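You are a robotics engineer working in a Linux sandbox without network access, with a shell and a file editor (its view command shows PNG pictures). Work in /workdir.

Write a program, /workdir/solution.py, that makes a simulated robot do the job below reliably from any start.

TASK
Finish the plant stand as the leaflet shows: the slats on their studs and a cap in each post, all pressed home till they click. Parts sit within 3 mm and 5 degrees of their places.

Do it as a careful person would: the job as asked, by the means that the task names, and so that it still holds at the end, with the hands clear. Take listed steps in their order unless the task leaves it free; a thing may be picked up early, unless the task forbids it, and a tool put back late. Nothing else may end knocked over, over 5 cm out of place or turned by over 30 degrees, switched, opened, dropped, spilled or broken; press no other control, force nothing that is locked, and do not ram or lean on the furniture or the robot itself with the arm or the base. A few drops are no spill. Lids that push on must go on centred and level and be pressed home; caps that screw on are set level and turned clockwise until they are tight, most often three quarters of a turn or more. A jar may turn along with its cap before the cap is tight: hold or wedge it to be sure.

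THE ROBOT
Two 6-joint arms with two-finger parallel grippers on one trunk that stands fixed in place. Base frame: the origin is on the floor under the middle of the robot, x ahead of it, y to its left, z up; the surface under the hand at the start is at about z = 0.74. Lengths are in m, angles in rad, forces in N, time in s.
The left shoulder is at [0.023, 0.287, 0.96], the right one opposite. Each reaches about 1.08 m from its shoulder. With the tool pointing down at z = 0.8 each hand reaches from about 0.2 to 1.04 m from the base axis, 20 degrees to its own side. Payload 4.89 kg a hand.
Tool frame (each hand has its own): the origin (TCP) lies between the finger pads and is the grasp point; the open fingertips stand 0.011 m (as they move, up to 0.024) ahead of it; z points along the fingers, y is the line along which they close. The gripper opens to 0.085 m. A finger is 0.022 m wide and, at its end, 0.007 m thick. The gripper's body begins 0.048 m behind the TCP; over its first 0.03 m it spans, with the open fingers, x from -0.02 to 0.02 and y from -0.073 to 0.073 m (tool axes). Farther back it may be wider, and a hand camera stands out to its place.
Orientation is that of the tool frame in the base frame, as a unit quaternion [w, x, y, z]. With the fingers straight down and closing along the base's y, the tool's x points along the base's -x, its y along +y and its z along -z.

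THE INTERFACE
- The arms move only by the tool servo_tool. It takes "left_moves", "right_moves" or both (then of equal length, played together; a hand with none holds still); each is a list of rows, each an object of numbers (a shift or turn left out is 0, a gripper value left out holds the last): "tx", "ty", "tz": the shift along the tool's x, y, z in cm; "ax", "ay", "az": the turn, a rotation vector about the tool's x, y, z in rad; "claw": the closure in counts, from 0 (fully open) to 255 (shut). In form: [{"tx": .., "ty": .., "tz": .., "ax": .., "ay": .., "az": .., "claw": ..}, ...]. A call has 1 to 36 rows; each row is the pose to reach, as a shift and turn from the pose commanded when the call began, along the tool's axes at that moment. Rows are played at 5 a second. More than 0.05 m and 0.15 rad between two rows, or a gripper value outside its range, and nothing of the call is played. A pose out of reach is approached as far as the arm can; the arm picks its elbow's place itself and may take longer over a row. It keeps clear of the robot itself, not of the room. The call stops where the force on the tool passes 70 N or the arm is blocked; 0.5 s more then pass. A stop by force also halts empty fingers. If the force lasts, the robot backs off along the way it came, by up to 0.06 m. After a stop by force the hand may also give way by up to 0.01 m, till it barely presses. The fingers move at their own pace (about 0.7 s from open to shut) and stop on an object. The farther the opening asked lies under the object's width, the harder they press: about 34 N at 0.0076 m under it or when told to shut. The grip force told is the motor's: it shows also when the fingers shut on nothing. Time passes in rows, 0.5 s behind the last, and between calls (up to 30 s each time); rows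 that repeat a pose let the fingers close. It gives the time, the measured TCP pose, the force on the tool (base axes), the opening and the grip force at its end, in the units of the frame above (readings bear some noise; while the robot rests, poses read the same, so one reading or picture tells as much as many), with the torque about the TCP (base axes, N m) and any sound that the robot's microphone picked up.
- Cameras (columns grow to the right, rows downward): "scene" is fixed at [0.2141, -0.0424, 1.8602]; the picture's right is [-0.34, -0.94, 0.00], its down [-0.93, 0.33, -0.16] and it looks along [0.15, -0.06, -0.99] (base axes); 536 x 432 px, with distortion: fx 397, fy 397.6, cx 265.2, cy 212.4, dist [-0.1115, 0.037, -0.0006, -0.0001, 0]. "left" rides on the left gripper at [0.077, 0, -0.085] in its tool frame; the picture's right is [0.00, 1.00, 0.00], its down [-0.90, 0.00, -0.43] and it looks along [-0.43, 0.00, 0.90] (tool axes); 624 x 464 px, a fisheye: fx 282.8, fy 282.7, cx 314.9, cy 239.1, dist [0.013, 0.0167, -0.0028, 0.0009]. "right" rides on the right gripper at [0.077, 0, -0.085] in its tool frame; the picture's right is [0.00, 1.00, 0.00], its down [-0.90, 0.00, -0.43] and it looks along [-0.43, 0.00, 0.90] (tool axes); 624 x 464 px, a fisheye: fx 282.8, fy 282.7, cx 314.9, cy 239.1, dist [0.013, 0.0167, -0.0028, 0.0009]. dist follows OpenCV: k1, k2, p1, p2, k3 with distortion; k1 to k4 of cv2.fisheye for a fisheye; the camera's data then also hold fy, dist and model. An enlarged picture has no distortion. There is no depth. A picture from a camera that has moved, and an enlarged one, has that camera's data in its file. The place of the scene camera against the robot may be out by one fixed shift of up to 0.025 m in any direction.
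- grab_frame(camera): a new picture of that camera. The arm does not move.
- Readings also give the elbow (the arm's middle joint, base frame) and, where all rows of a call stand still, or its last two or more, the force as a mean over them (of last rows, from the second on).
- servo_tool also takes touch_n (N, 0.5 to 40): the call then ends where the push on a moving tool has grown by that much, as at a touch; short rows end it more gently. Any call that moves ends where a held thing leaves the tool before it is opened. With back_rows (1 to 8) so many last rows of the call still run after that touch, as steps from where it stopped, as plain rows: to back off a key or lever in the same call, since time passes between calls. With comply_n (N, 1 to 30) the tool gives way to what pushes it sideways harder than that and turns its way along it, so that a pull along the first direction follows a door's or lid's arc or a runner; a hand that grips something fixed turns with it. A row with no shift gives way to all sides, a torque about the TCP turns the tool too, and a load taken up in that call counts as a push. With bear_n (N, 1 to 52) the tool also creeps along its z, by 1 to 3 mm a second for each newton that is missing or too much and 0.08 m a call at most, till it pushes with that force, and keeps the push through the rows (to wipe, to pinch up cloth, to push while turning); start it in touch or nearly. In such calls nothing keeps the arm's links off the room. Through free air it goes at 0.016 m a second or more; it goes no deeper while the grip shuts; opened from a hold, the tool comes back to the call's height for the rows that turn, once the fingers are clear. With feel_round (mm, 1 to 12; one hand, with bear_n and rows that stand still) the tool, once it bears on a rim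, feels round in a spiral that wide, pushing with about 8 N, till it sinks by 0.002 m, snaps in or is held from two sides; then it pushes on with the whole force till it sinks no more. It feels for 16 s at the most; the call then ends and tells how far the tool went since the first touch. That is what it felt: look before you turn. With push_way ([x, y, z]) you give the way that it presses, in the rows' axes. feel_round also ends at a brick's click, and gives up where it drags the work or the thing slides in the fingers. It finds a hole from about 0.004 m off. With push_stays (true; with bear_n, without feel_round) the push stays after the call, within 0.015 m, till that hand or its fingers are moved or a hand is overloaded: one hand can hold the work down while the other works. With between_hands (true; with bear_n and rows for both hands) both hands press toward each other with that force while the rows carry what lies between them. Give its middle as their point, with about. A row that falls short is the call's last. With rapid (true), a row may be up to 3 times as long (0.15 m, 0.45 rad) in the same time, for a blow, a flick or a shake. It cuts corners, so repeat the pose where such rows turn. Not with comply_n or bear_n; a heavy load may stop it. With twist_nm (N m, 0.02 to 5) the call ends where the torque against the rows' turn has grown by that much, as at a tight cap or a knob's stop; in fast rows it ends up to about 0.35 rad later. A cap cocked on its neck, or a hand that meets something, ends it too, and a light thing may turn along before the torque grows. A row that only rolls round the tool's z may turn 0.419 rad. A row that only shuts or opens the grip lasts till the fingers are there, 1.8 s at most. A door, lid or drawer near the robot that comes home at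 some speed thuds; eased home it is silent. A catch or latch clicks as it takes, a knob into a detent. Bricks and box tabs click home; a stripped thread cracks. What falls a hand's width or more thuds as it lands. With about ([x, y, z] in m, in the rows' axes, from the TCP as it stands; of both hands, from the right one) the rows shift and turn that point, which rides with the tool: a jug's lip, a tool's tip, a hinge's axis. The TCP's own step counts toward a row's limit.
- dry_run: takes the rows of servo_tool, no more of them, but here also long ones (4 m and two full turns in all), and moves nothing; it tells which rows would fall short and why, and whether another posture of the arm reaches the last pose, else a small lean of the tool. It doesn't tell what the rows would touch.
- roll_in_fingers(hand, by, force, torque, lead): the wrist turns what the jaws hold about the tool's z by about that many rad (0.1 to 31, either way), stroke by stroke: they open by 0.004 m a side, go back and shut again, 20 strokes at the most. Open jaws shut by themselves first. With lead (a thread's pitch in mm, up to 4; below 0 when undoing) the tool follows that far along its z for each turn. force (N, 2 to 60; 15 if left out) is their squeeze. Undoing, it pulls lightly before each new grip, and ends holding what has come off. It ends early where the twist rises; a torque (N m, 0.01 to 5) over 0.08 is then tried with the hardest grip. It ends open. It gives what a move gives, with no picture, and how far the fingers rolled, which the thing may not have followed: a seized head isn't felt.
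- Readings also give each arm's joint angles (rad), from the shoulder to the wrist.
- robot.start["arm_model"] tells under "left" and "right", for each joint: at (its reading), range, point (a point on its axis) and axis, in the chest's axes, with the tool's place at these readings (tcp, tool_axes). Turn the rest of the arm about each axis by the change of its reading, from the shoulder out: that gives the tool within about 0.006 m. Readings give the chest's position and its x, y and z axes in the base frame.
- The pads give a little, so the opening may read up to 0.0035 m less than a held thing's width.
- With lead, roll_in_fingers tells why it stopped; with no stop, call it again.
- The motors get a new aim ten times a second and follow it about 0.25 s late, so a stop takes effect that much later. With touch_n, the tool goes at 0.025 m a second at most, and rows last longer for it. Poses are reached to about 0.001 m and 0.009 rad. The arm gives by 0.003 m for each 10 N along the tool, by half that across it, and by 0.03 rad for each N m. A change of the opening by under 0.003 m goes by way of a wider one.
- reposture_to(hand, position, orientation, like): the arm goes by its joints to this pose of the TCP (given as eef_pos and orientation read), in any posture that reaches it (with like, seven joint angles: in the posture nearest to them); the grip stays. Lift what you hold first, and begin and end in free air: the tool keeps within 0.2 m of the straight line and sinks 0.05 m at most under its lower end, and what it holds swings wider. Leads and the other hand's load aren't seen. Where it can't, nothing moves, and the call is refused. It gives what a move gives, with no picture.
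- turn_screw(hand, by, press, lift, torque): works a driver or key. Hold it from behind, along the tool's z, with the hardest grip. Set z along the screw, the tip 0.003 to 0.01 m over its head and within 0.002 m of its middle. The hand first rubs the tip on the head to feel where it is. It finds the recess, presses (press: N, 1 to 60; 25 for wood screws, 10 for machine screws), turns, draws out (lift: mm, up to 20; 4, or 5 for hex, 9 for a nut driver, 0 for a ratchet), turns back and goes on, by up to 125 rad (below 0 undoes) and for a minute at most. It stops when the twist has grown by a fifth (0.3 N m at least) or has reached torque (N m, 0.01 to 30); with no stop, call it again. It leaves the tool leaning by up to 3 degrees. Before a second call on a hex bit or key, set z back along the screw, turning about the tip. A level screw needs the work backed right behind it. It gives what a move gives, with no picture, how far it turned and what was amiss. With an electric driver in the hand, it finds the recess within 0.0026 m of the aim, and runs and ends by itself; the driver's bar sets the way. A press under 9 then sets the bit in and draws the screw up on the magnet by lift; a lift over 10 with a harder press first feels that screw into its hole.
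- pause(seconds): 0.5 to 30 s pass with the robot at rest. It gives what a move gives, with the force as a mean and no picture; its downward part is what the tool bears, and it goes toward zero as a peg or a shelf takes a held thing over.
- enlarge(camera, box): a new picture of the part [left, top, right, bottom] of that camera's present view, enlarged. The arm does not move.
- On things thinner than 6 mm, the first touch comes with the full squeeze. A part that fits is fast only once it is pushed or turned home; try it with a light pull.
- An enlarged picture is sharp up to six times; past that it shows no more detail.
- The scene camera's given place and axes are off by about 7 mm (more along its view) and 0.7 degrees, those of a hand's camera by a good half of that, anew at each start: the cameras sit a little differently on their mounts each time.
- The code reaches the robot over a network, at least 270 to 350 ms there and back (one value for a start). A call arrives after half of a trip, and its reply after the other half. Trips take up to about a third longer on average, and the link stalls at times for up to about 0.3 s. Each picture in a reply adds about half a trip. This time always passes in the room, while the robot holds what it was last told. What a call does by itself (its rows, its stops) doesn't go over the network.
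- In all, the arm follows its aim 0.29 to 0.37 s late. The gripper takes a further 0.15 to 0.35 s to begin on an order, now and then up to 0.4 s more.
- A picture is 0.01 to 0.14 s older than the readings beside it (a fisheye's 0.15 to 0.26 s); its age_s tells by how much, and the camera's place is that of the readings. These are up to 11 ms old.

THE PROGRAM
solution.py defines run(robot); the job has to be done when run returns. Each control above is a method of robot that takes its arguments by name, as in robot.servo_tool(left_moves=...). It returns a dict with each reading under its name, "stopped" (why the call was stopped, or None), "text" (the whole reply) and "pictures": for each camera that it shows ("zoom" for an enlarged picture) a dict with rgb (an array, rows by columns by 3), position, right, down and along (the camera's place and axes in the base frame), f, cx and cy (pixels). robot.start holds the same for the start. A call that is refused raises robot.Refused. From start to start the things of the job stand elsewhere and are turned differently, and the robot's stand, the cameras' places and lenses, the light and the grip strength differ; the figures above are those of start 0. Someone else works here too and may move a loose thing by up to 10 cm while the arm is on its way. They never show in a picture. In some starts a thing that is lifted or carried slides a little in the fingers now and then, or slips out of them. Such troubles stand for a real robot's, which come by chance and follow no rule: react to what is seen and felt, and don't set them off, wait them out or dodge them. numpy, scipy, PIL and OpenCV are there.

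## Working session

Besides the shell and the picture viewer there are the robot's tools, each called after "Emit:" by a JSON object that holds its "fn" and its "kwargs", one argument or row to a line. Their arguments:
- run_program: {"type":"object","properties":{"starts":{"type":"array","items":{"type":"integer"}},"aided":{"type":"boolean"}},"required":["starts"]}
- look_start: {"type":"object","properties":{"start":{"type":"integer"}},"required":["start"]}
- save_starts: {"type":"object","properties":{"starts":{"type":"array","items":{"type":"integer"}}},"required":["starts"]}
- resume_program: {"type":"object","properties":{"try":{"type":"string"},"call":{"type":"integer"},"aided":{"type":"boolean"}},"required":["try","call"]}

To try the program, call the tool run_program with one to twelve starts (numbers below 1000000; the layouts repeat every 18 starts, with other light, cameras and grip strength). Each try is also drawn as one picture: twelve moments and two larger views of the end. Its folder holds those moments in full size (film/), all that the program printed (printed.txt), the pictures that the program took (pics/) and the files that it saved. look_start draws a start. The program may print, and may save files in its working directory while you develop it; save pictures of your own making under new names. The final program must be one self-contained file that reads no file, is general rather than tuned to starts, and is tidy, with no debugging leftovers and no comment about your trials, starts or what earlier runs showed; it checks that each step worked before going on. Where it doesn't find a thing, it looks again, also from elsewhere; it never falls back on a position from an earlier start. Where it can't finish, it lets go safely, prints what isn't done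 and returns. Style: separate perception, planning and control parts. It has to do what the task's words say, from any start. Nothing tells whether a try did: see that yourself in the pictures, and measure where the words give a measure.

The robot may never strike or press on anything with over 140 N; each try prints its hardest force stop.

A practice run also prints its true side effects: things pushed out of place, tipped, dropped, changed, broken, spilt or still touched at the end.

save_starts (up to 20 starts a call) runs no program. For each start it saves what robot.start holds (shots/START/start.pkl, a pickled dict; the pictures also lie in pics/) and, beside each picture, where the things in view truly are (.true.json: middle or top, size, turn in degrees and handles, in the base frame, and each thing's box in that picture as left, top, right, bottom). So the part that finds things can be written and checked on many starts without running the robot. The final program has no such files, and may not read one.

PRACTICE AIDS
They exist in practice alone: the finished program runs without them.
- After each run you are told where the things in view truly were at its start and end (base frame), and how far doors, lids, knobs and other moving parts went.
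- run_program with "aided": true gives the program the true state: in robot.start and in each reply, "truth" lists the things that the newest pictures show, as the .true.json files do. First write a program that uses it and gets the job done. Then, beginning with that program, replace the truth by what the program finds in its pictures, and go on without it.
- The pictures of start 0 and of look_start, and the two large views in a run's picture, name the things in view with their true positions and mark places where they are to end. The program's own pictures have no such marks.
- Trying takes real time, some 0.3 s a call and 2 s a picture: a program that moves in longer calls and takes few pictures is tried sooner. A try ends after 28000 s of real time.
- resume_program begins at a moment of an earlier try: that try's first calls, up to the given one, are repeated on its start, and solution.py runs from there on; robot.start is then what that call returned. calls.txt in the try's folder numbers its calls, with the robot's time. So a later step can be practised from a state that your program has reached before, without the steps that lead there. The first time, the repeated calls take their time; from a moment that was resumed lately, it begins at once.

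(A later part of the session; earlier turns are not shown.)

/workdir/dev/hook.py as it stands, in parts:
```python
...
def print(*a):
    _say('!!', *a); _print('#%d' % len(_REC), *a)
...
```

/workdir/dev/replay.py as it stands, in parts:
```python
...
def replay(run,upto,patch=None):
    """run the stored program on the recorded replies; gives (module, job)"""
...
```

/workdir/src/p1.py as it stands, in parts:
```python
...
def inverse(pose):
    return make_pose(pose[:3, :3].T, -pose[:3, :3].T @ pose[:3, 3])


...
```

```bash
cd /workdir; sed -n 296,342p src/p3.py; ls runs/019_start6 runs/019_start6/film | head -40; grep -n "#35[0-9]\|#36[0-9]\|#37[0-2]" runs/019_start6/log.txt | head -60
```

```text
        return [(cost + spoilt((pose @ CAMERA_MOUNT)[:3, 3]), pose) for cost, pose in itertools.islice(free, 40)]

    def pressing(self, point, now):
        """The tool pose at which the shut fingertips rest on a point from above; None if there is none."""
        poses = [fingertips_at(point, attitude) for attitude in (make_pose(now[:3, :3]), *attitudes())]
        return next((pose for pose in sorted(poses, key=lambda pose: 3 * lean(pose) + turn_between(pose, now))
                     if self.allows([shift(z=0.004) @ pose, shift(z=0.02) @ pose], hand_shape(0))), None)

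    # ----- Shoves

    def shove(self, part, way, length):
        """The easiest way to slide the part so far along a level direction; None if there is none."""
        heading, gear = turn(Z, math.atan2(way[1], way[0])), hand_shape(0)
        for (point, from_behind), attitude in itertools.product(shoving_spots(part, way), attitudes()[::3]):
            start, travel = fingertips_at(point, heading @ attitude), way * (length + from_behind * RUN_UP)
            end = shift(*travel) @ start
            if not self.allows([start, end, approach_to(end)], gear):
                continue
            descent = straight(approach_to(start), start, 0.02, 1)
            if (self.allows(descent + straight(start, end, 0.01, 1), gear)
                    and not (from_behind and any(gear.at(pose).gap_to(part.boxes()) < 0.002 for pose in descent))
                    and self.route(self.arm.parking, approach_to(start), gear)):
                return Shove(self.side, start, travel, from_behind, lean(start) + self.arm.crossing(start))
        return None

    # ----- Transfers

    def _opening(self, part, grasp):
        """The widest useful opening with which the hand gets to this grasp; None if it cannot."""
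        if (part, grasp) not in self._openings:
            tool, found = part.pose @ grasp.tool, None
            for opening in grasp.width + np.array([0.007, 0.014, 0.022]):
                if not self.allows([tool, *straight(tool, approach_to(tool), 0.026, 1)],
                                   hand_shape(grasp.width, opening)):
                    break
                found = opening
            self._openings[part, grasp] = found
        return self._openings[part, grasp]

    def way_in(self, kind, goal, grip, width, seated, strain=1):
        """The tool pose from which a held part is lowered onto its goal; None if the hand cannot get it there."""
        tool = shift(z=seated * kind.let_go_at) @ goal @ grip
        above = entry_and_overhead(kind, goal, grip, self.scene.stand) if seated else [shift(z=LIFT) @ tool]
        gear = hand_shape(width, width + (RELEASE if seated else 3 * RELEASE))
        free = all(self.gap(pose, gear, strain) >= 0 for pose in (tool, backed(tool, LIFT), *above))
        return above[-1] if free else None
runs/019_start6:
calls.txt
film
film.png
log.txt
pics
printed.txt
rec.pkl
snaps.pkl
solution.py

runs/019_start6/film:
00_0s.png
01_58s.png
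02_106s.png
03_199s.png
04_318s.png
05_499s.png
06_827s.png
07_1023s.png
08_1268s.png
09_1562s.png
10_1924s.png
11_2354s.png
258:#350 feel   F8 left0.6 off[-0.5  0.  -0.6] f[ 0.4  0.2 -1.1] 
261:#361 measure_part    cap [618.6 -55.  766.7] ag0.80/0.00 n79 [618.3 -56.5] z766.1 tilt6 err[-0.3 -0.8 -1.4] yaw47/-45 tilt6/0 
262:#361 measure_part    cap [ 432.5 -124.8  756.7] ag0.93/0.00 n296 [ 437.2 -127.9] z766.7 tilt0 err[-0.8 -0.9 -0.8] yaw31/31 tilt0/0 
263:#361 measure_part    cap [ 424.  -193.6  756.7] ag0.68/0.00 n234 [ 423.9 -197.1] z762.5 tilt77 err[-1.4  0.7  0. ] yaw-153/-162 tilt77/0 
264:#361 measure_part    cap [679.4  83.5 753.7] ag0.71/0.00 n206 [676.3  76.8] z762.5 tilt77 err[-0.6  0.8  0. ] yaw-110/-109 tilt77/0 
265:#361 measure_part    slat [ 639.8 -126.1  756.7] ag0.32/0.00 n217 [ 608.3 -115.4] z810.8 tilt128 err[-51.7  19.6 -17.2] yaw-22/58 tilt128/138 
266:#361 update_parts 0 slats 6 caps (4s)
267:#361 has_dropped_in high slat 3 False 
268:#361 admit slat [ 659.2 -134.6  827. ] ag0.85 True err[-0.8  0.4 -1. ] yaw157/58 tilt138/138 
269:#361 find_fallen slat [ 632.7 -155.8  789.2] +1 (3s)
270:#365 measure_part    slat [ 659.2 -134.6  827. ] ag0.95/0.00 n202 [ 659.7 -135.3] z827.6 tilt138 err[-0.3 -0.3 -0.4] yaw157/58 tilt138/138 
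271:#365 measure_part    slat [ 659.2 -134.6  827. ] ag0.95/0.00 n202 [ 659.7 -135.3] z827.6 tilt138 err[-0.3 -0.3 -0.4] yaw157/58 tilt138/138 
272:#365 measure_part    cap [618.3 -56.5 766.1] ag0.62/0.00 n41 [622.9 -48.2] z762.5 tilt77 err[0.1 1.8 0. ] yaw52/-45 tilt77/0 
273:#365 measure_part    cap [676.3  76.8 762.5] ag0.47/0.00 n48 [675.8  76.8] z761.8 tilt81 err[-2.7  1.2 -0.2] yaw-161/-109 tilt81/0 
274:#365 measure_part    cap [ 437.2 -127.9  766.7] ag0.00/0.00 n0 [ 437.2 -127.9] z766.7 tilt0  
275:#365 update_parts 1 slats 5 caps 
276:#370 measure_part    slat [ 659.7 -135.3  827.6] ag0.87/0.00 n170 [ 659.6 -135.1] z827.4 tilt138 err[-0.4 -0.1 -0.6] yaw157/58 tilt138/138 
277:#370 measure_part    slat [ 659.7 -135.3  827.6] ag0.87/0.00 n170 [ 659.6 -135.1] z827.4 tilt138 err[-0.4 -0.1 -0.6] yaw157/58 tilt138/138 
278:#370 measure_part    cap [622.9 -48.2 762.5] ag0.88/0.00 n56 [618.2 -55.7] z766.6 tilt0 err[-0.8 -0.7 -0.9] yaw45/-45 tilt0/0 
279:#370 measure_part    cap [ 437.2 -127.9  766.7] ag0.60/0.00 n42 [ 429.2 -125.1] z756.7 tilt0 err[ -8.8   1.9 -10.8] yaw32/31 tilt0/0 
280:#370 update_parts 1 slats 5 caps 
281:#370 plan_transfer === high slat 3 None (4s)
282:#370 plan_shove None 
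```

View /workdir/runs/019_start6/film.png

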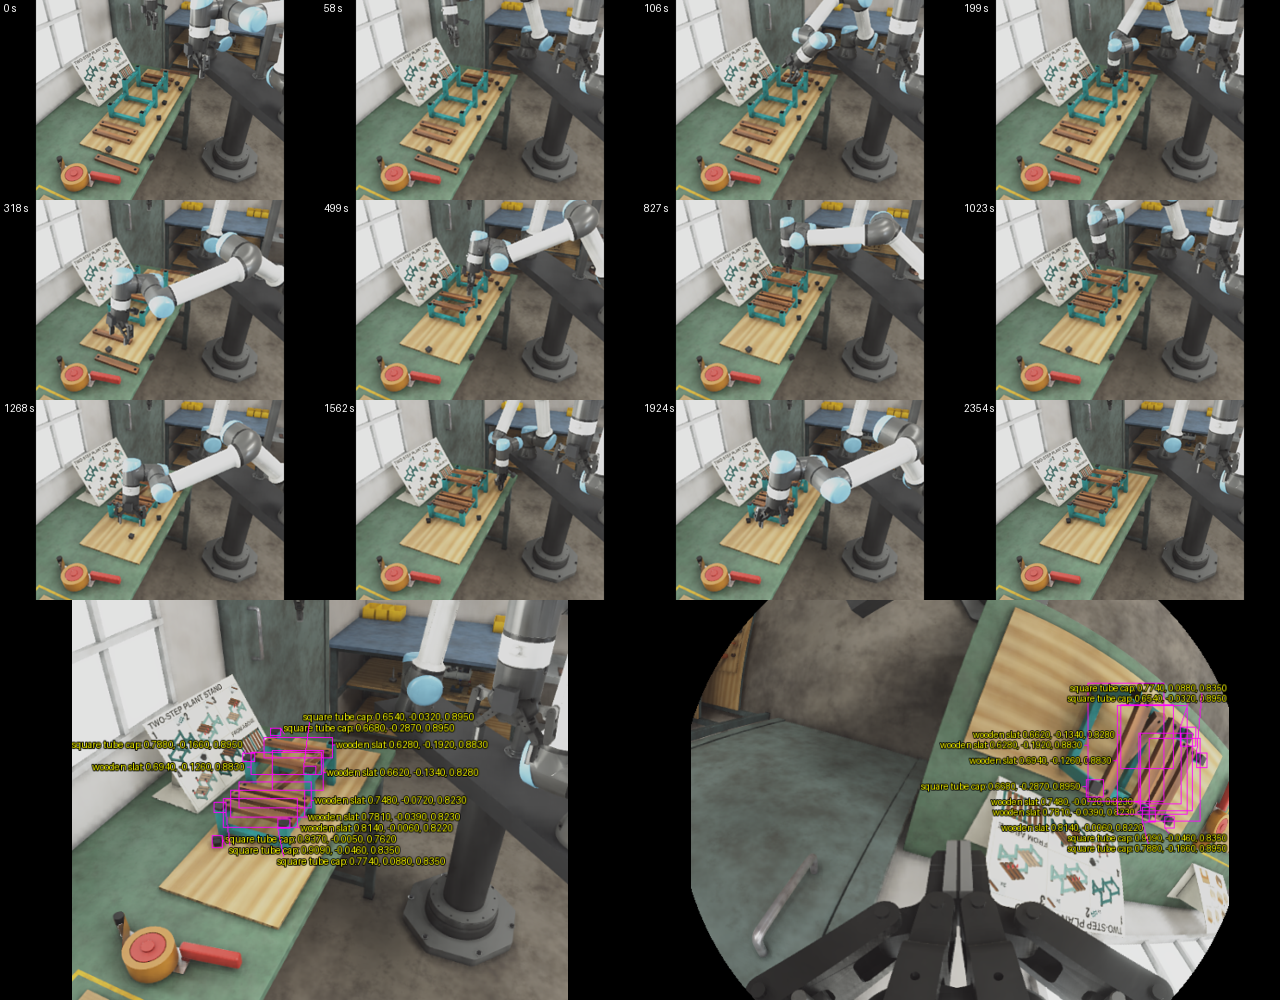

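```bash
cd /workdir; cat dev/pp.py; ls runs/019_start6/pics | sed -n 1,5p; ls runs/019_start6/pics | awk -F_ '$1>=353 && $1<=370' | grep png; cat dev/pl.py; cat dev/replay.py
```

```text
from lib import *
# list the pictures of a run with call numbers and tool poses
run=sys.argv[1]; a,b=int(sys.argv[2]),int(sys.argv[3])
calls=[l.split() for l in open(f'/workdir/runs/{run}/calls.txt')]
pc=[int(c[0]) for c in calls if c[3] in('grab_frame','enlarge')]
out=[]
for n,f in zip(pc,run_pics(run)[3:]):
    if a<=n<=b:
        t=View(load_pic(f)).reported@inverse(CAMERA_MOUNT); out.append(f)
        print(n,os.path.basename(f),t[:3,3].round(3),'z',t[:3,2].round(2),'y',t[:3,1].round(2))
if len(sys.argv)>4:
    k=int(sys.argv[4]); w=1860//k; ims=[Image.open(f) for f in out]; ims=[i.resize((w,w*i.height//i.width)) for i in ims]
    W=Image.new('RGB',(w*k,max(i.height for i in ims)*((len(ims)+k-1)//k)))
    for j,i in enumerate(ims): W.paste(i,((j%k)*w,(j//k)*max(i.height for i in ims)))
    W.save('/tmp/a.png')
000_left.json
000_left.png
000_right.json
000_right.png
000_scene.json
354_left.png
from lib import *
# offline planning for hemmed-in parts
_st=pickle.load(open('/workdir/shots/0/start.pkl','rb'))
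_chest=make_pose(np.array(_st['chest axes']).T,_st['chest position'])
ARMS={k:Arm(_st['arm_model'][k],_chest) for k in('left','right')}
def mk_scene(s,filled):
    sc=Scene(true_stand(s)); sc.board=sc.stand@shift(-.025,0,0); sc.bench_limits=np.array([[-.207,1],[-.473,1]])
    T=[t for t in truth(s) if 'leaflet' in t['name']]
    sc.leaflet=LEAFLET.at(shift(*T[0]['centre'][:2],.74)@turn(Z,np.radians(T[0]['yaw']+90))@shift(-.0935) if T else sc.stand@shift(.19,0,-.01))
    for q in sc.seats[:filled]: q.filled=True
    return sc
def planners(sc,part):
    return [Planner(k,ARMS[k],sc,sc.obstacles(part)+ARMS[o].shape(ARMS[o].parking)) for k,o in(('left','right'),('right','left'))]
def solve(sc,part,seat):
    out=''
    for _ in range(3):
        P=planners(sc,part); r=plan_transfer(P,part,seat)
        if r: return out+'%s %s lean%.0f %s sl%.0f'%(r.side[0],'seat' if r.seat else 'stage',np.degrees(lean(part.pose@r.grasp.tool)),(r.way_out[:3,3]*1000).round(),r.grasp.off_centre*1000)
        sh=plan_shove(P,part)
        if not sh: return out+'NONE'
        out+=("push" if sh.from_behind else "drag")+"%s l%.0f "%((sh.travel[:2]@sc.stand[:2,:2]*1000).round(),np.degrees(lean(sh.start))); part.pose=shift(*sh.travel-sh.from_behind*RUN_UP*unit(sh.travel))@part.pose; sc.parts.remove(part); sc.add(part)
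    return out+'NONE'
if __name__=='__main__':
    what=sys.argv[1]
    for s in map(int,sys.argv[2:]):
        if what=='slat':
            for x,y,yaw,n in [(-.025,-.203,1,5),(0,-.2,0,5),(.01,.2,0,2),(.04,.199,0,2),(-.01,-.199,0,3)]:
                sc=mk_scene(s,n); part=Part(SLAT,sc.stand@resting(SLAT,turn(Z,np.radians(yaw)),x,y,0),1); sc.add(part); t=time.time()
                print(s,x,y,solve(sc,part,sc.seats[n]),'%.0fs'%(time.time()-t),flush=True)
        else:
            for x,y,yaw in [(-.095,.085,10),(-.07,.085,30),(-.095,-.085,20),(-.06,-.085,40),(0,-.085,0),(.08,-.085,15),(.09,.085,5),(0,.2,20),(0,.026,0),(-.125,0,10),(.125,.17,0)]:
                sc=mk_scene(s,6); part=Part(CAP,sc.stand@resting(CAP,turn(Z,np.radians(yaw)),x,y,0),1); sc.add(part); t=time.time()
                print(s,x,y,yaw,solve(sc,part,sc.seats[6]),'%.0fs'%(time.time()-t),flush=True)
from lib import load_rec, fill, np, sys, pickle
import types,copy,time
class Stop(BaseException): pass
class Replay:
    class Refused(Exception): pass
    def __init__(self,run,upto):
        self.start,self.R=load_rec(run); self.start['pictures']={k:fill(p) for k,p in self.start['pictures'].items()}; self.i=0; self.upto=upto
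    def __getattr__(self,name):
        def f(**a):
            if self.i>=min(self.upto,len(self.R)): raise Stop()
            n,args,r=self.R[self.i]; self.i+=1
            assert n==name,(self.i,n,name)
            if isinstance(r,str): raise self.Refused(r)
            r=dict(r)
            if r.get('pictures'): r['pictures']={k:fill(p) for k,p in r['pictures'].items()}
            return r
        return f
def replay(run,upto,patch=None):
    """run the stored program on the recorded replies; gives (module, job)"""
    m=types.ModuleType('sol'); sys.modules['sol']=m
    exec(compile(open(f'/workdir/runs/{run}/solution.py').read(),'sol','exec'),m.__dict__)
    if patch: patch(m)
    job=m.Job(Replay(run,upto))
    try: job.finish()
    except Stop: pass
    return m,job
```

```bash
cd /workdir; python3 dev/pp.py 019_start6 354 370 3
```

```text
354 405_right.png [ 0.636 -0.162  0.997] z [ 0. -0. -1.] y [ 0.86  0.51 -0.  ]
356 407_right.png [ 0.692 -0.225  0.974] z [-0.31  0.31 -0.9 ] y [ 0.79 -0.44 -0.43]
359 410_right.png [ 0.639 -0.242  0.978] z [-0.01  0.44 -0.9 ] y [-0.5   0.78  0.38]
361 412_right.png [ 0.548 -0.152  0.978] z [ 0.44  0.   -0.9 ] y [-0.46  0.86 -0.22]
363 414_zoom.png [ 0.677 -0.125  0.975] z [-0. -0. -1.] y [-0.5   0.87 -0.  ]
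365 416_zoom.png [ 0.681 -0.116  0.974] z [-0.22  0.   -0.98] y [-0.85 -0.5   0.19]
367 419_zoom.png [ 0.626 -0.141  0.975] z [ 0.15  0.15 -0.98] y [-0.85 -0.49 -0.21]
370 422_zoom.png [ 0.678 -0.114  0.974] z [-0.   -0.22 -0.98] y [ 0.5   0.85 -0.19]
```

View /tmp/a.png

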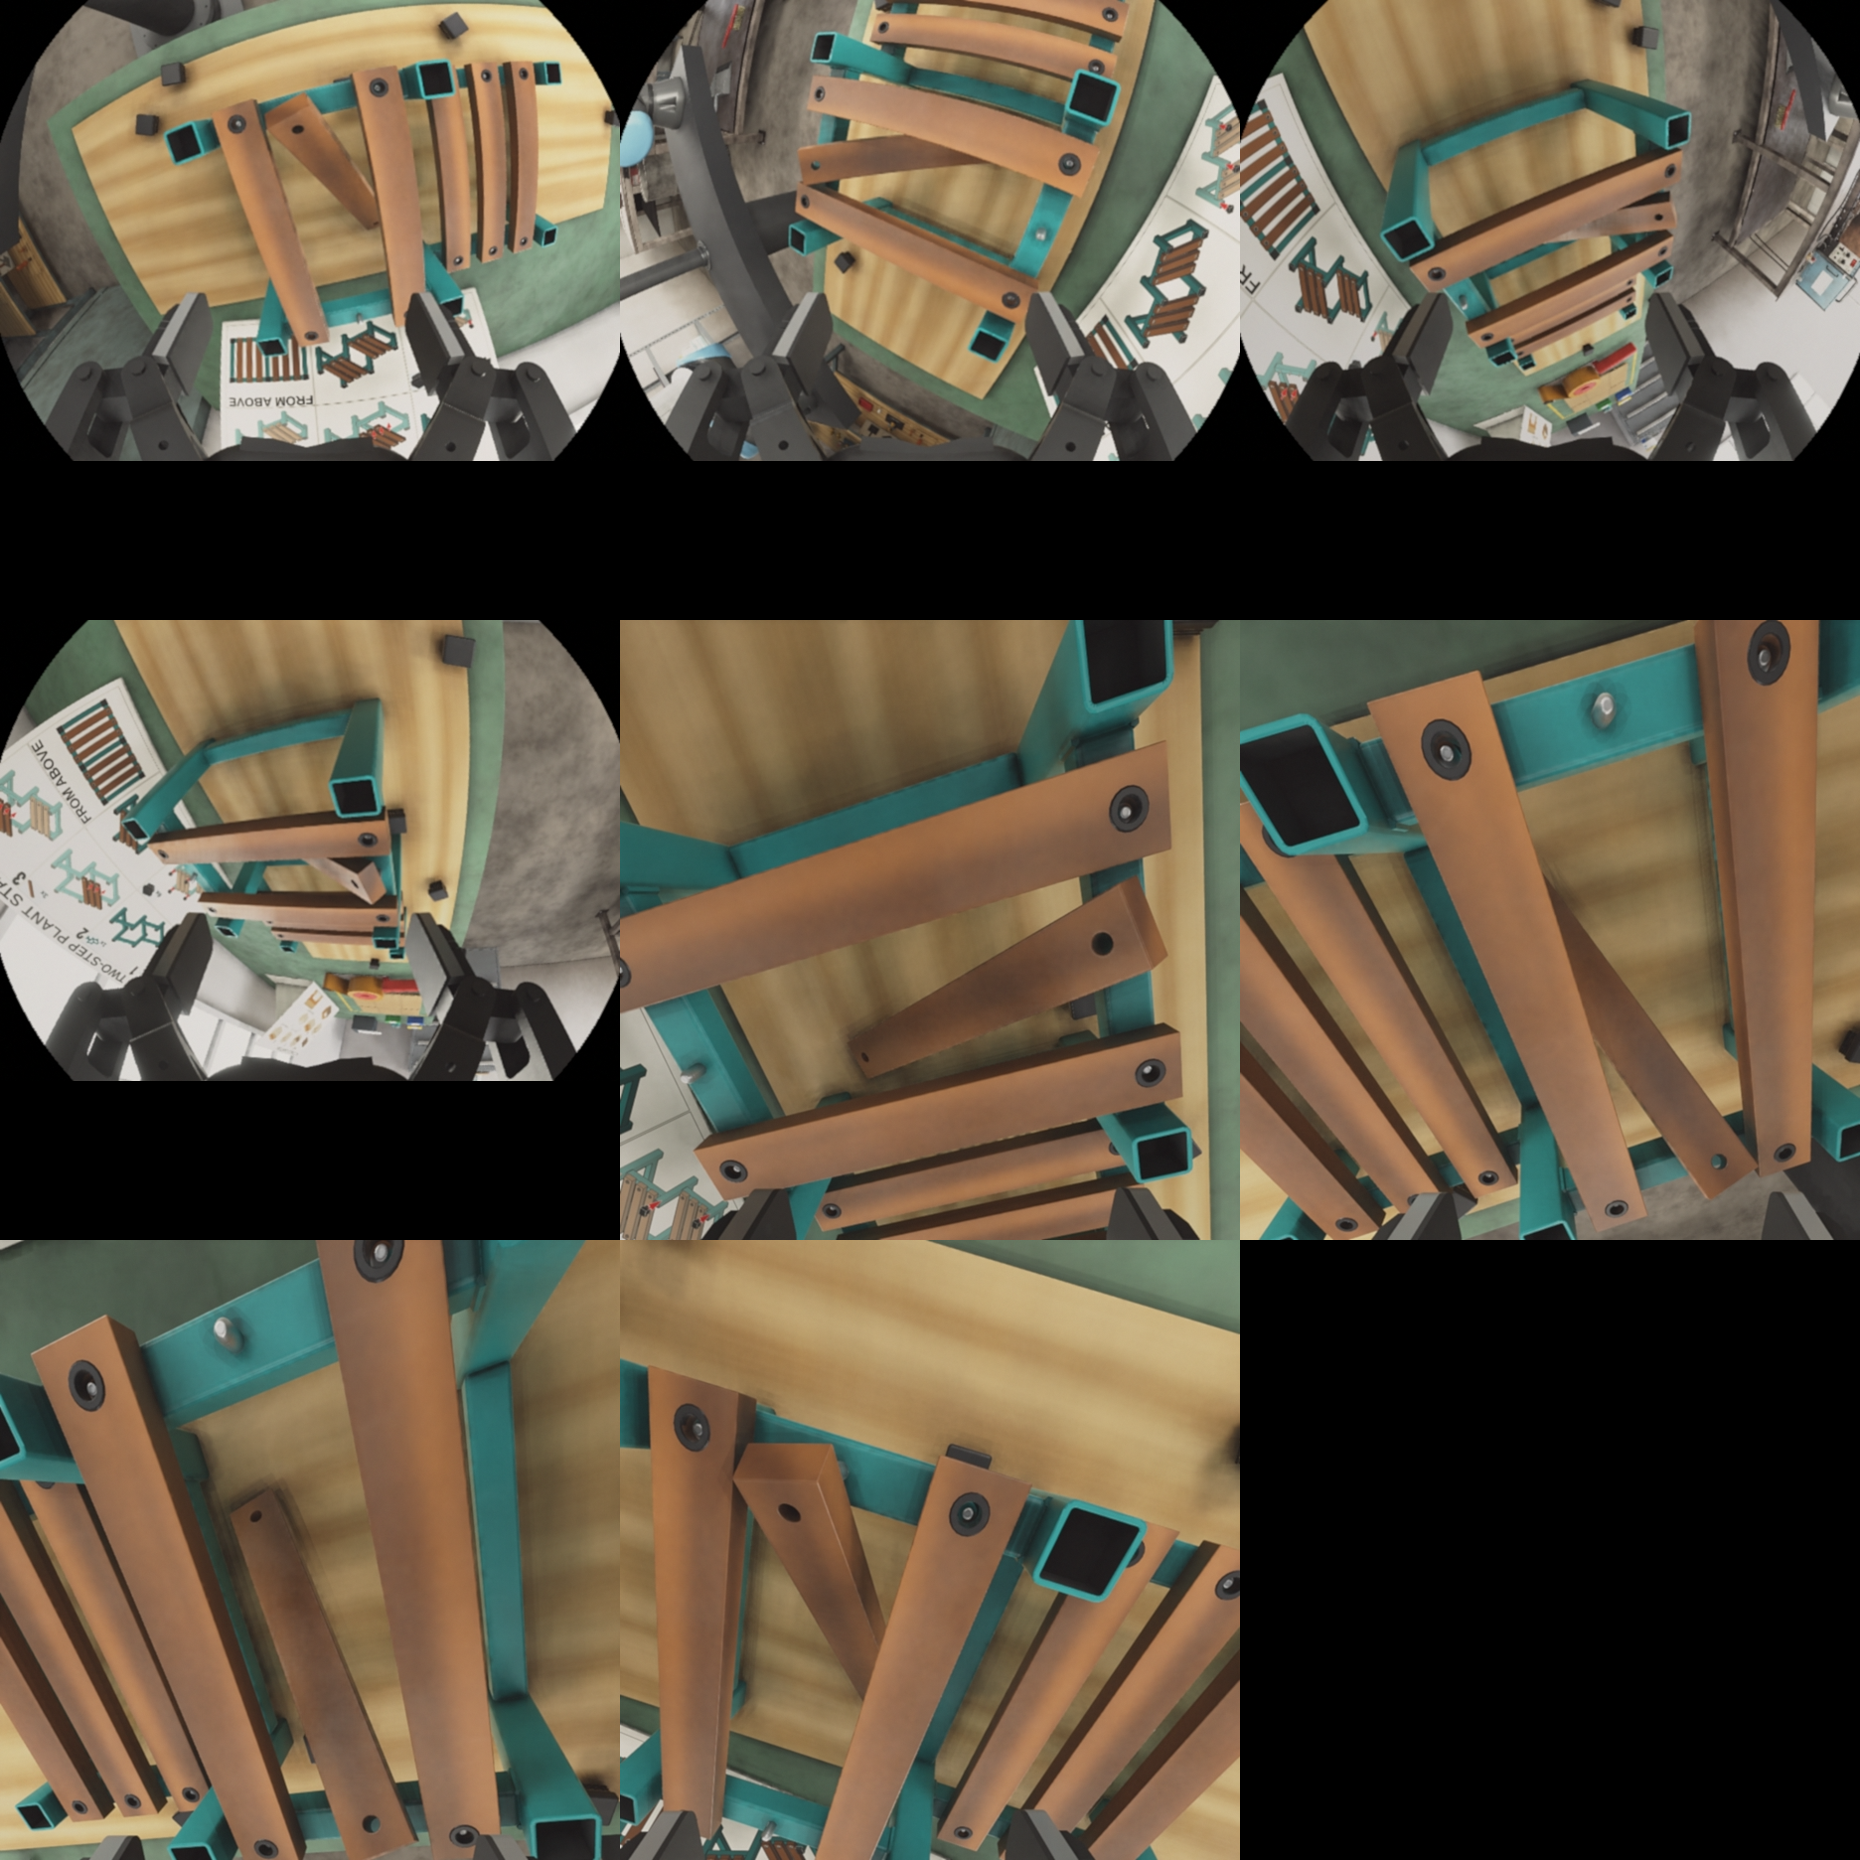

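```bash
cd /workdir; cat dev/hook.py | cut -c1-220; grep -h "TEST drop\|admit slat.*True" runs/017_*/log.txt runs/019_*/log.txt runs/015_start54/log.txt 2>/dev/null | cut -c1-150 | head -60
```

```text
# ===== development hook (not part of the final program)
import pickle as _pickle, time as _time, traceback as _tb
np.set_printoptions(precision=1, suppress=True, linewidth=200)
_LIMIT = 9999
_LOG = []
_REC = []
_T0 = _time.time()
def _say(*a):
    _LOG.append(' '.join(str(x) for x in a))
def _pack(r):
    r = dict(r)
    if r.get('pictures'):
        r['pictures'] = {k: {**v, 'rgb': None} for k, v in r['pictures'].items()}
    return r
_TRUTH = {'things': []}
_call = Link.call
class _Enough(Exception): pass
def _c(self, name, **a):
    if len(_REC) >= _LIMIT: raise _Enough()
    try:
        r = _call(self, name, **a)
    except Setback as e:
        _REC.append((name, a, str(e))); raise
    _REC.append((name, a, _pack(r)))
    if r.get('truth'): _TRUTH['things'] = r['truth']
    ex = [l for l in r['text'].splitlines() if not l.startswith(('clock', 'left_', 'right_', 'chest', 'truth')) and 'as much as was asked' not in l and 'joints allow' not in l]
    if name == 'servo_tool' and ex: _say('      #%d' % len(_REC), r['clock'], ex)
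    return r
Link.call = _c
def _err(name, pose, off=0.0):
    c = transform(pose, (0, 0, off)); T = [t for t in _TRUTH['things'] if name in t['name']]
    if not T: return ''
    t = min(T, key=lambda t: np.linalg.norm(t['centre'] - c))
    return 'err%s yaw%.0f/%.0f tilt%.0f/%.0f' % ((c - t['centre']) * 1000, np.degrees(np.arctan2(pose[1, 0], pose[0, 0])), t['yaw'], np.degrees(angle_between(pose[:3, 2], Z)), t['tilt'])
def _perr(kind, pose): return _err(kind.name, pose, -0.0065 if kind is CAP else 0)
def _wrap(owner, name, after):
    f = owner[name] if isinstance(owner, dict) else getattr(owner, name)
    def g(*a, **k):
        t = _time.time(); r = f(*a, **k); m = after(r, *a, **k)
        if m is not None: _say('#%d %s' % (len(_REC), name), m, '(%.0fs)' % (_time.time() - t) if _time.time() - t > 3 and isinstance(owner, dict) else '')
        return r
    if isinstance(owner, dict): owner[name] = g
    else: setattr(owner, name, g)
_G = globals()
_wrap(_G, 'find_stand', lambda r, *a: '%.2f %s' % (r[1], r[0][:2, 3] * 1000))
_wrap(_G, 'calibrate', lambda r, s, st: 'n%d mount%s typ%.2f z%.1f %s' % (len(s), r[1] * 1000, r[2], r[0][2, 3] * 1000, _err('frame', r[0], .0735)))
_wrap(_G, 'find_board', lambda r, v, st: difference(st, r)[[0, 1, 5]] * 1000)
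def _fit(kind, r): return 'ag%.2f/%.2f n%d %s z%.1f tilt%.0f %s' % (r.agreement, r.ring_agreement, r.edges, r.pose[:2, 3] * 1000, r.pose[2, 3] * 1000, np.degrees(angle_between(r.pose[:3, 2], Z)), _perr(kind, r.pose) if r
_wrap(_G, 'measure_part', lambda r, sc, part, V: '   %s %s %s' % (part.kind.name, part.pose[:3, 3] * 1000, _fit(part.kind, r)))
_wrap(_G, 'admit', lambda r, sc, part: '%s %s ag%.2f %s %s' % (part.kind.name, part.pose[:3, 3] * 1000, part.agreement, part in sc.parts, _perr(part.kind, part.pose)))
_ff = find_fallen
_SNAPS = []
def find_fallen(scene, kind, views, centre):
    _SNAPS.append((len(_REC), kind.name, centre, scene.stand, scene.board, scene.bench_limits, [s.filled for s in scene.seats], [(p.kind.name, p.pose) for p in scene.parts], [v.pose for v in views], [v.cast for v in view
    n = len(scene.parts); t = _time.time(); r = _ff(scene, kind, views, centre)
    _say('#%d find_fallen %s %s +%d (%.0fs)' % (len(_REC), kind.name, centre * 1000, len(scene.parts) - n, _time.time() - t))
    return r
_wrap(_G, 'update_parts', lambda r, sc, *a: '%d slats %d caps' % (sum(p.kind is SLAT for p in sc.parts), sum(p.kind is CAP for p in sc.parts)))
_wrap(_G, 'measure_held', lambda r, kind, exp, tool, view, w: 'ag%.2f/%.2f n%d d%s %s' % (r.agreement, r.ring_agreement, r.edges, np.r_[(r.pose - exp)[:3, 3] @ tool[:3, :3], rotation_vector(r.pose[:3, :3] @ exp[:3, :3].T
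_rs = relocate_stand
def relocate_stand(scene, views, trusted=0.012):
    b = scene.stand; n = _rs(scene, views, trusted)
    _say('#%d relocate %s moved%s %s' % (len(_REC), n, difference(b, scene.stand)[[0, 1, 5]] * 1000, _err('frame', scene.stand, .0735))); return n
_wrap(_G, 'has_dropped_in', lambda r, sc, seat, V: '%s %s' % (seat.name, r))
_wrap(_G, 'plan_transfer', lambda r, P, part, seat, stops=3: None if stops < 3 else '=== %s ' % seat.name + ('None' if r is None else '%s %s lean%.0f/%.0f open%.0f cost%.2f' % (r.side, 'seat' if r.seat else 'stage%s' % (
_wrap(_G, 'plan_shove', lambda r, P, part: 'None' if r is None else '%s behind%s travel%s lean%.0f' % (r.side, r.from_behind, r.travel * 1000, np.degrees(lean(r.start))))
_wrap(_G, 'find_leaflet', lambda r, V, sc: transform(inverse(sc.stand), r.centres[0]) * 1000)
_wrap(Hand, 'feel', lambda r, h, goal, force=TOUCH, **k: '  F%g left%.1f off%s f%s' % (force, r * 1000, (h.pose - goal)[:3, 3] * 1000, np.array(h.link.readings[h.side + '_contact_force'])))
_wrap(Hand, 'settle', lambda r, h, goal, tol: '  off%s bias%s' % (difference(goal, h.pose) * 1000, h.bias * 1000) if tol < .0008 else None)
_wrap(Hand, 'set_opening', lambda r, h, w: '  %.1f -> %.1f f%s' % (w * 1000, h.opening * 1000, np.array(h.link.readings[h.side + '_contact_force'])) if w or h.opening > .002 else None)
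_print = print
def print(*a):
    _say('!!', *a); _print('#%d' % len(_REC), *a)
_run = run
def run(robot):
    try:
        _run(robot)
    except _Enough:
        _print('cut at the call limit')
    except Exception:
        _say(_tb.format_exc()); _print(_tb.format_exc()[-1500:])
    finally:
        if type(robot).__name__ != 'Replay':
            with open('log.txt', 'w') as f: f.write('\n'.join(_LOG) + '\n')
            with open('snaps.pkl', 'wb') as f: _pickle.dump(_SNAPS, f)
            with open('rec.pkl', 'wb') as f: _pickle.dump((_pack(robot.start), _REC, _LOG), f)
        _print('calls', len(_REC))
#56 admit slat [852.6 213.7 757.5] ag0.68 True err[ 0.6 -0.3  0.5] yaw4/94 tilt0/0 
#56 admit slat [ 840.8 -254.8  757.7] ag0.77 True err[0.8 0.2 0.7] yaw0/-90 tilt0/0 
#56 admit slat [729.5 365.1 756.9] ag0.81 True err[-0.5  0.1 -0.1] yaw176/-94 tilt0/0 
#56 admit slat [ 840.7 -319.7  757.6] ag0.76 True err[0.7 0.3 0.6] yaw-0/-90 tilt0/0 
#56 admit slat [ 865.1 -448.5  747.6] ag0.67 True err[ 1.1 -0.5  0.6] yaw3/-87 tilt0/0 
#56 admit slat [839.6 300.2 756.8] ag0.83 True err[-0.4  0.2 -0.2] yaw0/-90 tilt0/0 
#101 admit slat [729.7 365.1 757.7] ag0.97 True err[-0.3  0.1  0.7] yaw176/-94 tilt0/0 
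@@ TEST drop low slat 1 [ -7.6 -22.2   0.7]
#118 admit slat [826.4  11.  830.3] ag0.94 True err[-0.6 -0.   0.3] yaw180/44 tilt90/90 
#143 admit slat [833.6 194.9 758.4] ag0.97 True err[ 0.6 -0.1  1.4] yaw1/91 tilt0/0 
#172 admit slat [821.  201.3 767.4] ag0.70 True err[-12.    6.3  10.4] yaw3/91 tilt118/0 
@@ TEST drop high slat 3 [-15.4  -4.8  12.3]
#450 admit slat [813.5 -99.6 890.5] ag0.79 True err[-0.5  0.4  1.5] yaw2/92 tilt4/4 
@@ TEST drop cap 1 [24.6 17.7 12.3]
@@ TEST drop cap 4 [ 0.2 -2.4  9.6]
#56 admit slat [ 477.7 -450.3  752.9] ag0.81 True err[-0.3 -1.3 -1.1] yaw-46/-135 tilt29/27 
#56 admit slat [ 555.9 -280.3  756.5] ag0.87 True err[ 0.9 -1.3 -0.5] yaw-45/-135 tilt0/0 
#56 admit slat [902.   66.  757.2] ag0.63 True err[-0.  -1.   0.2] yaw-45/-135 tilt0/0 
#56 admit slat [ 509.8 -325.6  757.3] ag0.67 True err[ 0.8 -0.6  0.3] yaw-45/-135 tilt0/0 
#56 admit slat [948.1 112.2 756.9] ag0.71 True err[ 0.1 -0.8 -0.1] yaw-45/-135 tilt0/0 
#56 admit slat [994.2 158.2 757. ] ag0.74 True err[ 0.2 -0.8 -0. ] yaw135/-135 tilt0/0 
@@ TEST drop low slat 1 [-5.2 12.6 12.3]
#116 admit slat [735.4 -44.8 798.7] ag0.81 True err[ 1.4 -0.8 -1.3] yaw124/-144 tilt23/23 
#175 admit slat [ 556.3 -280.8  756.9] ag0.99 True err[ 1.3 -1.8 -0.1] yaw-45/-135 tilt0/0 
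#208 admit slat [ 487.7 -281.5  757.1] ag0.76 True err[-0.3 -0.5  0.1] yaw-43/-134 tilt0/0 
@@ TEST drop cap 3 [28.1 -8.8 10.3]
#569 admit slat [869.4  35.7 757.3] ag0.83 True err[-0.6 -0.3  0.3] yaw-45/-135 tilt0/0 
#1125 admit slat [869.2  35.5 757.1] ag0.88 True err[-0.8 -0.5  0.1] yaw-45/-135 tilt0/0 
#54 admit slat [ 554.3 -280.2  756.9] ag0.82 True err[-0.7 -1.2 -0.1] yaw-45/-135 tilt0/0 
#54 admit slat [ 369.  -349.3  753.6] ag0.77 True err[-1.  -0.3 -0.4] yaw-37/54 tilt11/13 
#54 admit slat [900.7  66.5 756.8] ag0.75 True err[-1.3 -0.5 -0.2] yaw-45/-135 tilt0/0 
#54 admit slat [ 508.3 -325.8  757.2] ag0.84 True err[-0.7 -0.8  0.2] yaw-45/-135 tilt0/0 
#54 admit slat [947.5 112.3 756. ] ag0.86 True err[-0.5 -0.7 -1. ] yaw-45/-135 tilt0/0 
#54 admit slat [970.9 284.9 746. ] ag0.78 True err[-0.1 -0.1 -1. ] yaw-45/45 tilt0/0 
@@ TEST drop low slat 1 [-3.6  1.2 17.2]
#115 admit slat [733.3 -58.6 800.8] ag0.82 True err[-0.7 -0.6 -1.2] yaw-40/-130 tilt25/25 
#183 admit slat [ 369.5 -349.4  753.8] ag0.97 True err[-0.5 -0.4 -0.2] yaw-37/54 tilt14/13 
#246 admit slat [1055.5  269.6  747.2] ag0.88 True err[-0.5  0.6  0.2] yaw-43/47 tilt0/0 
@@ TEST drop high slat 3 [28.8 -1.9 12.4]
#361 admit slat [ 739.1 -126.6  747. ] ag0.51 True err[ -8.9 -54.6 -76. ] yaw-45/-135 tilt180/0 
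@@ TEST drop cap 1 [-10.5 -21.6  10.5]
#498 admit slat [866.9  34.7 757.5] ag0.97 True err[-0.1 -0.3  0.5] yaw-45/-135 tilt0/0 
@@ TEST drop cap 3 [26.6  5.3 16.4]
#56 admit slat [ 477.9 -449.9  753.1] ag0.84 True err[-0.1 -0.9 -0.9] yaw-45/-135 tilt30/27 
#56 admit slat [ 555.9 -280.2  756.5] ag0.86 True err[ 0.9 -1.2 -0.5] yaw-45/-135 tilt0/0 
#56 admit slat [902.3  66.  756.8] ag0.63 True err[ 0.3 -1.  -0.2] yaw-45/-135 tilt0/0 
#56 admit slat [ 509.6 -325.6  757.2] ag0.76 True err[ 0.6 -0.6  0.2] yaw-45/-135 tilt0/0 
#56 admit slat [948.5 112.2 756.6] ag0.75 True err[ 0.5 -0.8 -0.4] yaw-45/-135 tilt0/0 
#56 admit slat [994.8 158.2 756.7] ag0.75 True err[ 0.8 -0.8 -0.3] yaw-45/-135 tilt0/0 
#111 admit slat [868.9 171.7 757.3] ag0.84 True err[-0.1 -0.3  0.3] yaw-45/-135 tilt0/0 
@@ TEST drop low slat 1 [22.2  3.1 12.9]
#131 admit slat [758.8 -47.4 821.9] ag0.84 True err[ 1.8 -1.4 -0.1] yaw-48/-138 tilt1/0 
#195 admit slat [ 556.2 -280.5  756.5] ag0.99 True err[ 1.2 -1.5 -0.5] yaw-45/-135 tilt0/0 
@@ TEST drop high slat 3 [ 18.2 -12.8   6.7]
#295 admit slat [ 683.6 -191.4  834.3] ag0.82 True err[ 0.6 -1.4 -0.7] yaw-20/-112 tilt48/48 
@@ TEST drop cap 1 [18.5  2.8 12.7]
@@ TEST drop cap 6 [-26.5 -26.8  16.9]
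#59 admit slat [539.9 235.  757.2] ag0.89 True err[-0.1 -0.   0.2] yaw0/-90 tilt0/0 
#59 admit slat [ 541.1 -254.9  756.8] ag0.80 True err[ 1.1  0.1 -0.2] yaw-0/-90 tilt0/0 
#59 admit slat [ 541.  -385.   756.9] ag0.82 True err[ 1.  -0.  -0.1] yaw0/-90 tilt0/0 
```

```bash
cd /workdir; grep -n "plan_shove\|plan_transfer\|!!" runs/019_start20/log.txt | head -12 | cut -c1-160
cat > dev/grab.py <<'E'
from replay import *
# store the scene at a call of a run as plain arrays
import os
run,upto=sys.argv[1],int(sys.argv[2])
m,job=replay(run,upto); sc=job.scene
os.makedirs('/workdir/dev/scenes',exist_ok=True)
pickle.dump(dict(stand=sc.stand,board=sc.board,bl=sc.bench_limits,cs=sc.clear_stretch,leaf=(sc.leaflet.centres,sc.leaflet.halves,sc.leaflet.axes,sc.leaflet.margins),filled=[s.filled for s in sc.seats],parts=[(p.kind.name,p.pose,p.agreement) for p in sc.parts]),open(f'/workdir/dev/scenes/{run}_{upto}.pkl','wb'))
for p in sc.parts:
    l=m.inverse(sc.stand)@p.pose; print(run,p.kind.name,(l[:3,3]*1000).round(),l[:3,0].round(2),l[:3,2].round(2))
E
(python3 dev/grab.py 019_start6 370 > /tmp/g1.txt 2>&1 &) ; python3 dev/grab.py 019_start11 305 > /tmp/g2.txt 2>&1; sleep 20; grep slat /tmp/g1.txt /tmp/g2.txt | grep -v "#"
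```

```text
60:#85 plan_transfer === low slat 1 None (7s)
61:#85 plan_shove left behindFalse travel[21.3 21.2  0. ] lean0 (9s)
74:#98 plan_transfer === low slat 1 left seat lean0/0 open52 cost0.19 
94:#123 plan_transfer === low slat 2 left seat lean0/0 open52 cost0.05 
113:#146 plan_transfer === low slat 3 right seat lean0/0 open52 cost0.33 
119:!! low slat 3: the slat has left the fingers
154:#175 plan_transfer === low slat 3 None (6s)
155:#175 plan_shove left behindTrue travel[-168.    -0.6    0. ] lean0 (11s)
175:#204 plan_transfer === low slat 3 right seat lean0/0 open52 cost0.34 
201:!! low slat 3: the slat cannot be set in as it is held
202:!! there is no place to lay the slat down
203:!! there is no place to lay the slat down
/tmp/g1.txt:019_start6 slat [-18. -69.  78.] [-0.7 -0.3  0.7] [-0.7 -0.  -0.7]
/tmp/g2.txt:019_start11 slat [ 37. -92.  85.] [0.6 0.3 0.7] [-0.7 -0.3  0.7]
```

```bash
cd /workdir; python3 dev/grab.py 019_start20 175 2>&1 | grep slat | grep -v "#"; sed -n 154,215p runs/019_start20/log.txt | cut -c1-190
```

```text
019_start20 slat [  10. -309.    7.] [ 1. -0.  0.] [-0. -0.  1.]
019_start20 slat [  10. -374.    7.] [ 1. -0.  0.] [-0. -0.  1.]
019_start20 slat [ 4. 65. 80.] [1. 0. 0.] [ 0.  -0.6 -0.8]
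019_start20 slat [ 27. 216.   7.] [ 1. -0.  0.] [-0.  0.  1.]
#175 plan_transfer === low slat 3 None (6s)
#175 plan_shove left behindTrue travel[-168.    -0.6    0. ] lean0 (11s)
#179 feel   F3 left-0.6 off[-0.1  0.7 -0.6] f[-0.1  0.4  0.2] 
      #180 535.1 ['heard: pop']
#180 feel   F3.5 left0.2 off[ 0.2  0.7 -0.7] f[-0.1 -0.6 -0.2] 
#186 feel   F5 left-0.2 off[ 0.4 -0.2 -0.2] f[-0.5 -0.4 -0.1] 
      #187 548.3 ['heard: snap']
#187 feel   F20 left17.7 off[ 0.   0.3 17.7] f[ 0.2 -0.5  1.6] 
#192 feel   F5 left0.3 off[-0.   0.7  0.3] f[-0.3 -0.5 -0.5] 
#193 feel   F20 left17.7 off[ 0.3 -0.2 17.7] f[ 0.  -1.   0.8] 
#198 measure_part    slat [374.4  53.8 830.3] ag0.70/0.02 n323 [369.5  56.7] z795.5 tilt35 err[ 0.5 -0.3  0.5] yaw1/83 tilt35/145 
#198 measure_part    slat [374.4  53.8 830.3] ag0.70/0.02 n323 [369.5  56.7] z795.5 tilt35 err[ 0.5 -0.3  0.5] yaw1/83 tilt35/145 
#198 measure_part    cap [ 304.6 -121.5  753.1] ag0.93/0.00 n61 [ 304.3 -122.8] z753.1 tilt77 err[ 0.7 -0.7 -0.3] yaw-179/92 tilt77/77 
#198 measure_part    slat [556.2 205.1 757.2] ag0.50/0.89 n32 [555.8 205.3] z757.3 tilt0 err[-0.2 -0.7  0.3] yaw-2/-92 tilt0/0 
#198 update_parts 3 slats 6 caps 
#204 measure_part    slat [ 540.8 -319.8  757. ] ag0.96/1.00 n312 [ 541.  -319.6] z756.8 tilt0 err[ 1.   0.4 -0.2] yaw0/-90 tilt0/0 
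#204 measure_part    slat [ 540.8 -319.8  757. ] ag0.96/1.00 n312 [ 541.  -319.6] z756.8 tilt0 err[ 1.   0.4 -0.2] yaw0/-90 tilt0/0 
#204 measure_part    slat [ 541.1 -384.9  757.1] ag0.78/1.00 n347 [ 541.1 -384.8] z756.8 tilt0 err[ 1.1  0.2 -0.2] yaw0/-90 tilt0/0 
#204 measure_part    cap [ 622.2 -434.4  757.3] ag0.85/0.00 n151 [ 622.3 -434.3] z757.1 tilt0 err[ 1.3  0.7 -0.4] yaw29/-151 tilt0/0 
#204 measure_part    cap [ 570.8 -458.6  757.4] ag0.67/0.00 n166 [ 577.1 -458.6] z753.1 tilt77 err[1.4 3.  0.6] yaw-24/-107 tilt77/0 
#204 update_parts 3 slats 6 caps 
#204 plan_transfer === low slat 3 right seat lean0/0 open52 cost0.34 
#208 feel   F5 left-0.3 off[-0.8 -0.3 -0.3] f[ 0.1 -0.1 -0.7] 
#209 set_opening   0.0 -> 29.8 f[ 0.4 -0.5 -0.9] 
#210 measure_held ag0.82/1.00 n106 d[ 0.  -0.7 -0.2 -0.1 -3.9 -2.2] err[ 0.4 -0.1 -1. ] yaw0/-90 tilt0/0 
#211 feel   F8 left-0.3 off[ 0.3 -0.3  0.3] f[ 0.5 -0.7 -1. ] 
#214 measure_held ag0.79/1.00 n104 d[-0.1 -0.5 -0.3 -0.  -1.7 -0.7] err[ 1.  -0.6 -0.2] yaw0/-90 tilt0/1 
#214 relocate True moved[ 1.1  0.7 -0. ] err[1.  0.2 0.3] yaw0/-90 tilt0/0
      #215 614.0 ['heard: pop']
#219 settle   off[ 0.3 -0.3  0.8 -2.   5.6 -0.9] bias[ 0.8  0.4 -0.7] 
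#220 feel   F5 left10.3 off[-0.4 -0.1 10.3] f[ 2.9  0.9 -1.3] 
#223 measure_held ag0.80/1.00 n147 d[ -0.4   0.1  -5.4   0.6 165.5  -1.7] err[ 0.1 -0.4 -0.4] yaw0/-90 tilt10/10 
#223 relocate True moved[-1.7 -0.1  5.5] err[0.3 0.1 0.3] yaw0/-90 tilt0/0
#225 measure_held ag0.83/0.94 n147 d[-0.3 -0.  -0.2 -0.2 -3.7 -0. ] err[ 0.3  0.3 -0.7] yaw0/-90 tilt0/0 
#225 relocate True moved[ 0.2 -0.1  0.4] err[ 0.5 -0.1  0.3] yaw0/-90 tilt0/0
#229 settle   off[-0.6 -0.   0.2  2.9 -2.8 -1. ] bias[ 0.8  0.3 -0.8] 
#230 feel   F5 left7.1 off[ 0.9 -0.2  7.1] f[ 3.3  0.8 -1. ] 
#233 measure_held ag0.83/0.92 n129 d[ -0.5   0.   -2.3   0.3 148.2   2. ] err[ 0.1 -0.2 -1. ] yaw0/-90 tilt8/9 
#233 relocate True moved[-1.5  0.3  6.1] err[1.1 0.2 0.3] yaw1/-89 tilt0/0
#235 measure_held ag0.80/0.81 n129 d[ 0.  -0.1  0.   0.1 -0.2  2.5] err[ 0.9 -0.4 -0.6] yaw1/-89 tilt0/1 
#235 relocate True moved[ 0.2 -0.1 -0.2] err[1.2 0.1 0.3] yaw1/-89 tilt0/0
#237 settle   off[-0.1 -0.6 -0.  -3.3 -4.   4. ] bias[ 0.9  0.4 -1. ] 
#238 feel   F5 left3.9 off[1.7 0.  3.9] f[ 0.2 -0.1 -0.6] 
#241 measure_held ag0.76/1.00 n128 d[ -0.4   0.1  -0.8  -0.1 121.9  -3.8] err[ 0.9  0.5 -0.5] yaw1/-89 tilt7/7 
#241 relocate True moved[-0.2  0.   1.3] err[1.1 0.1 0.3] yaw1/-89 tilt0/0
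#243 measure_held ag0.77/1.00 n128 d[ 0.1 -0.1  0.3 -0.4  2.6  1.9] err[ 0.6 -0.4 -0.5] yaw1/-89 tilt0/0 
#243 relocate True moved[-0.   0.1 -1.1] err[1.  0.2 0.3] yaw1/-89 tilt0/0
!! low slat 3: the slat cannot be set in as it is held
!! there is no place to lay the slat down
!! there is no place to lay the slat down
!! there is no place to lay the slat down
#244 feel   F3 left116.1 off[ -0.2  -0.7 116.1] f[-0.2  0.1 -1.1] 
#245 set_opening   43.0 -> 43.3 f[-0.4 -0.1  0.4] 
#249 feel   F5 left-0.7 off[-0.2  0.6 -0.7] f[ 0.1 -0.8 -0.9] 
      #250 677.2 ['heard: snap']
#250 feel   F20 left17.3 off[-0.1 -0.1 17.3] f[-0.8  0.1  0.9] 
      #251 679.0 ['heard: pop']
#254 feel   F5 left0.6 off[0.4 0.3 0.6] f[ 0.  -0.1  0. ] 
      #255 686.7 ['heard: snap']
#255 feel   F20 left17.3 off[-0.1  0.1 17.3] f[-0.4  0.   0.8] 
      #256 688.5 ['heard: pop']
#259 feel   F5 left0.4 off[-0.2 -0.1  0.4] f[ 0.8 -0.1  1.1] 
```

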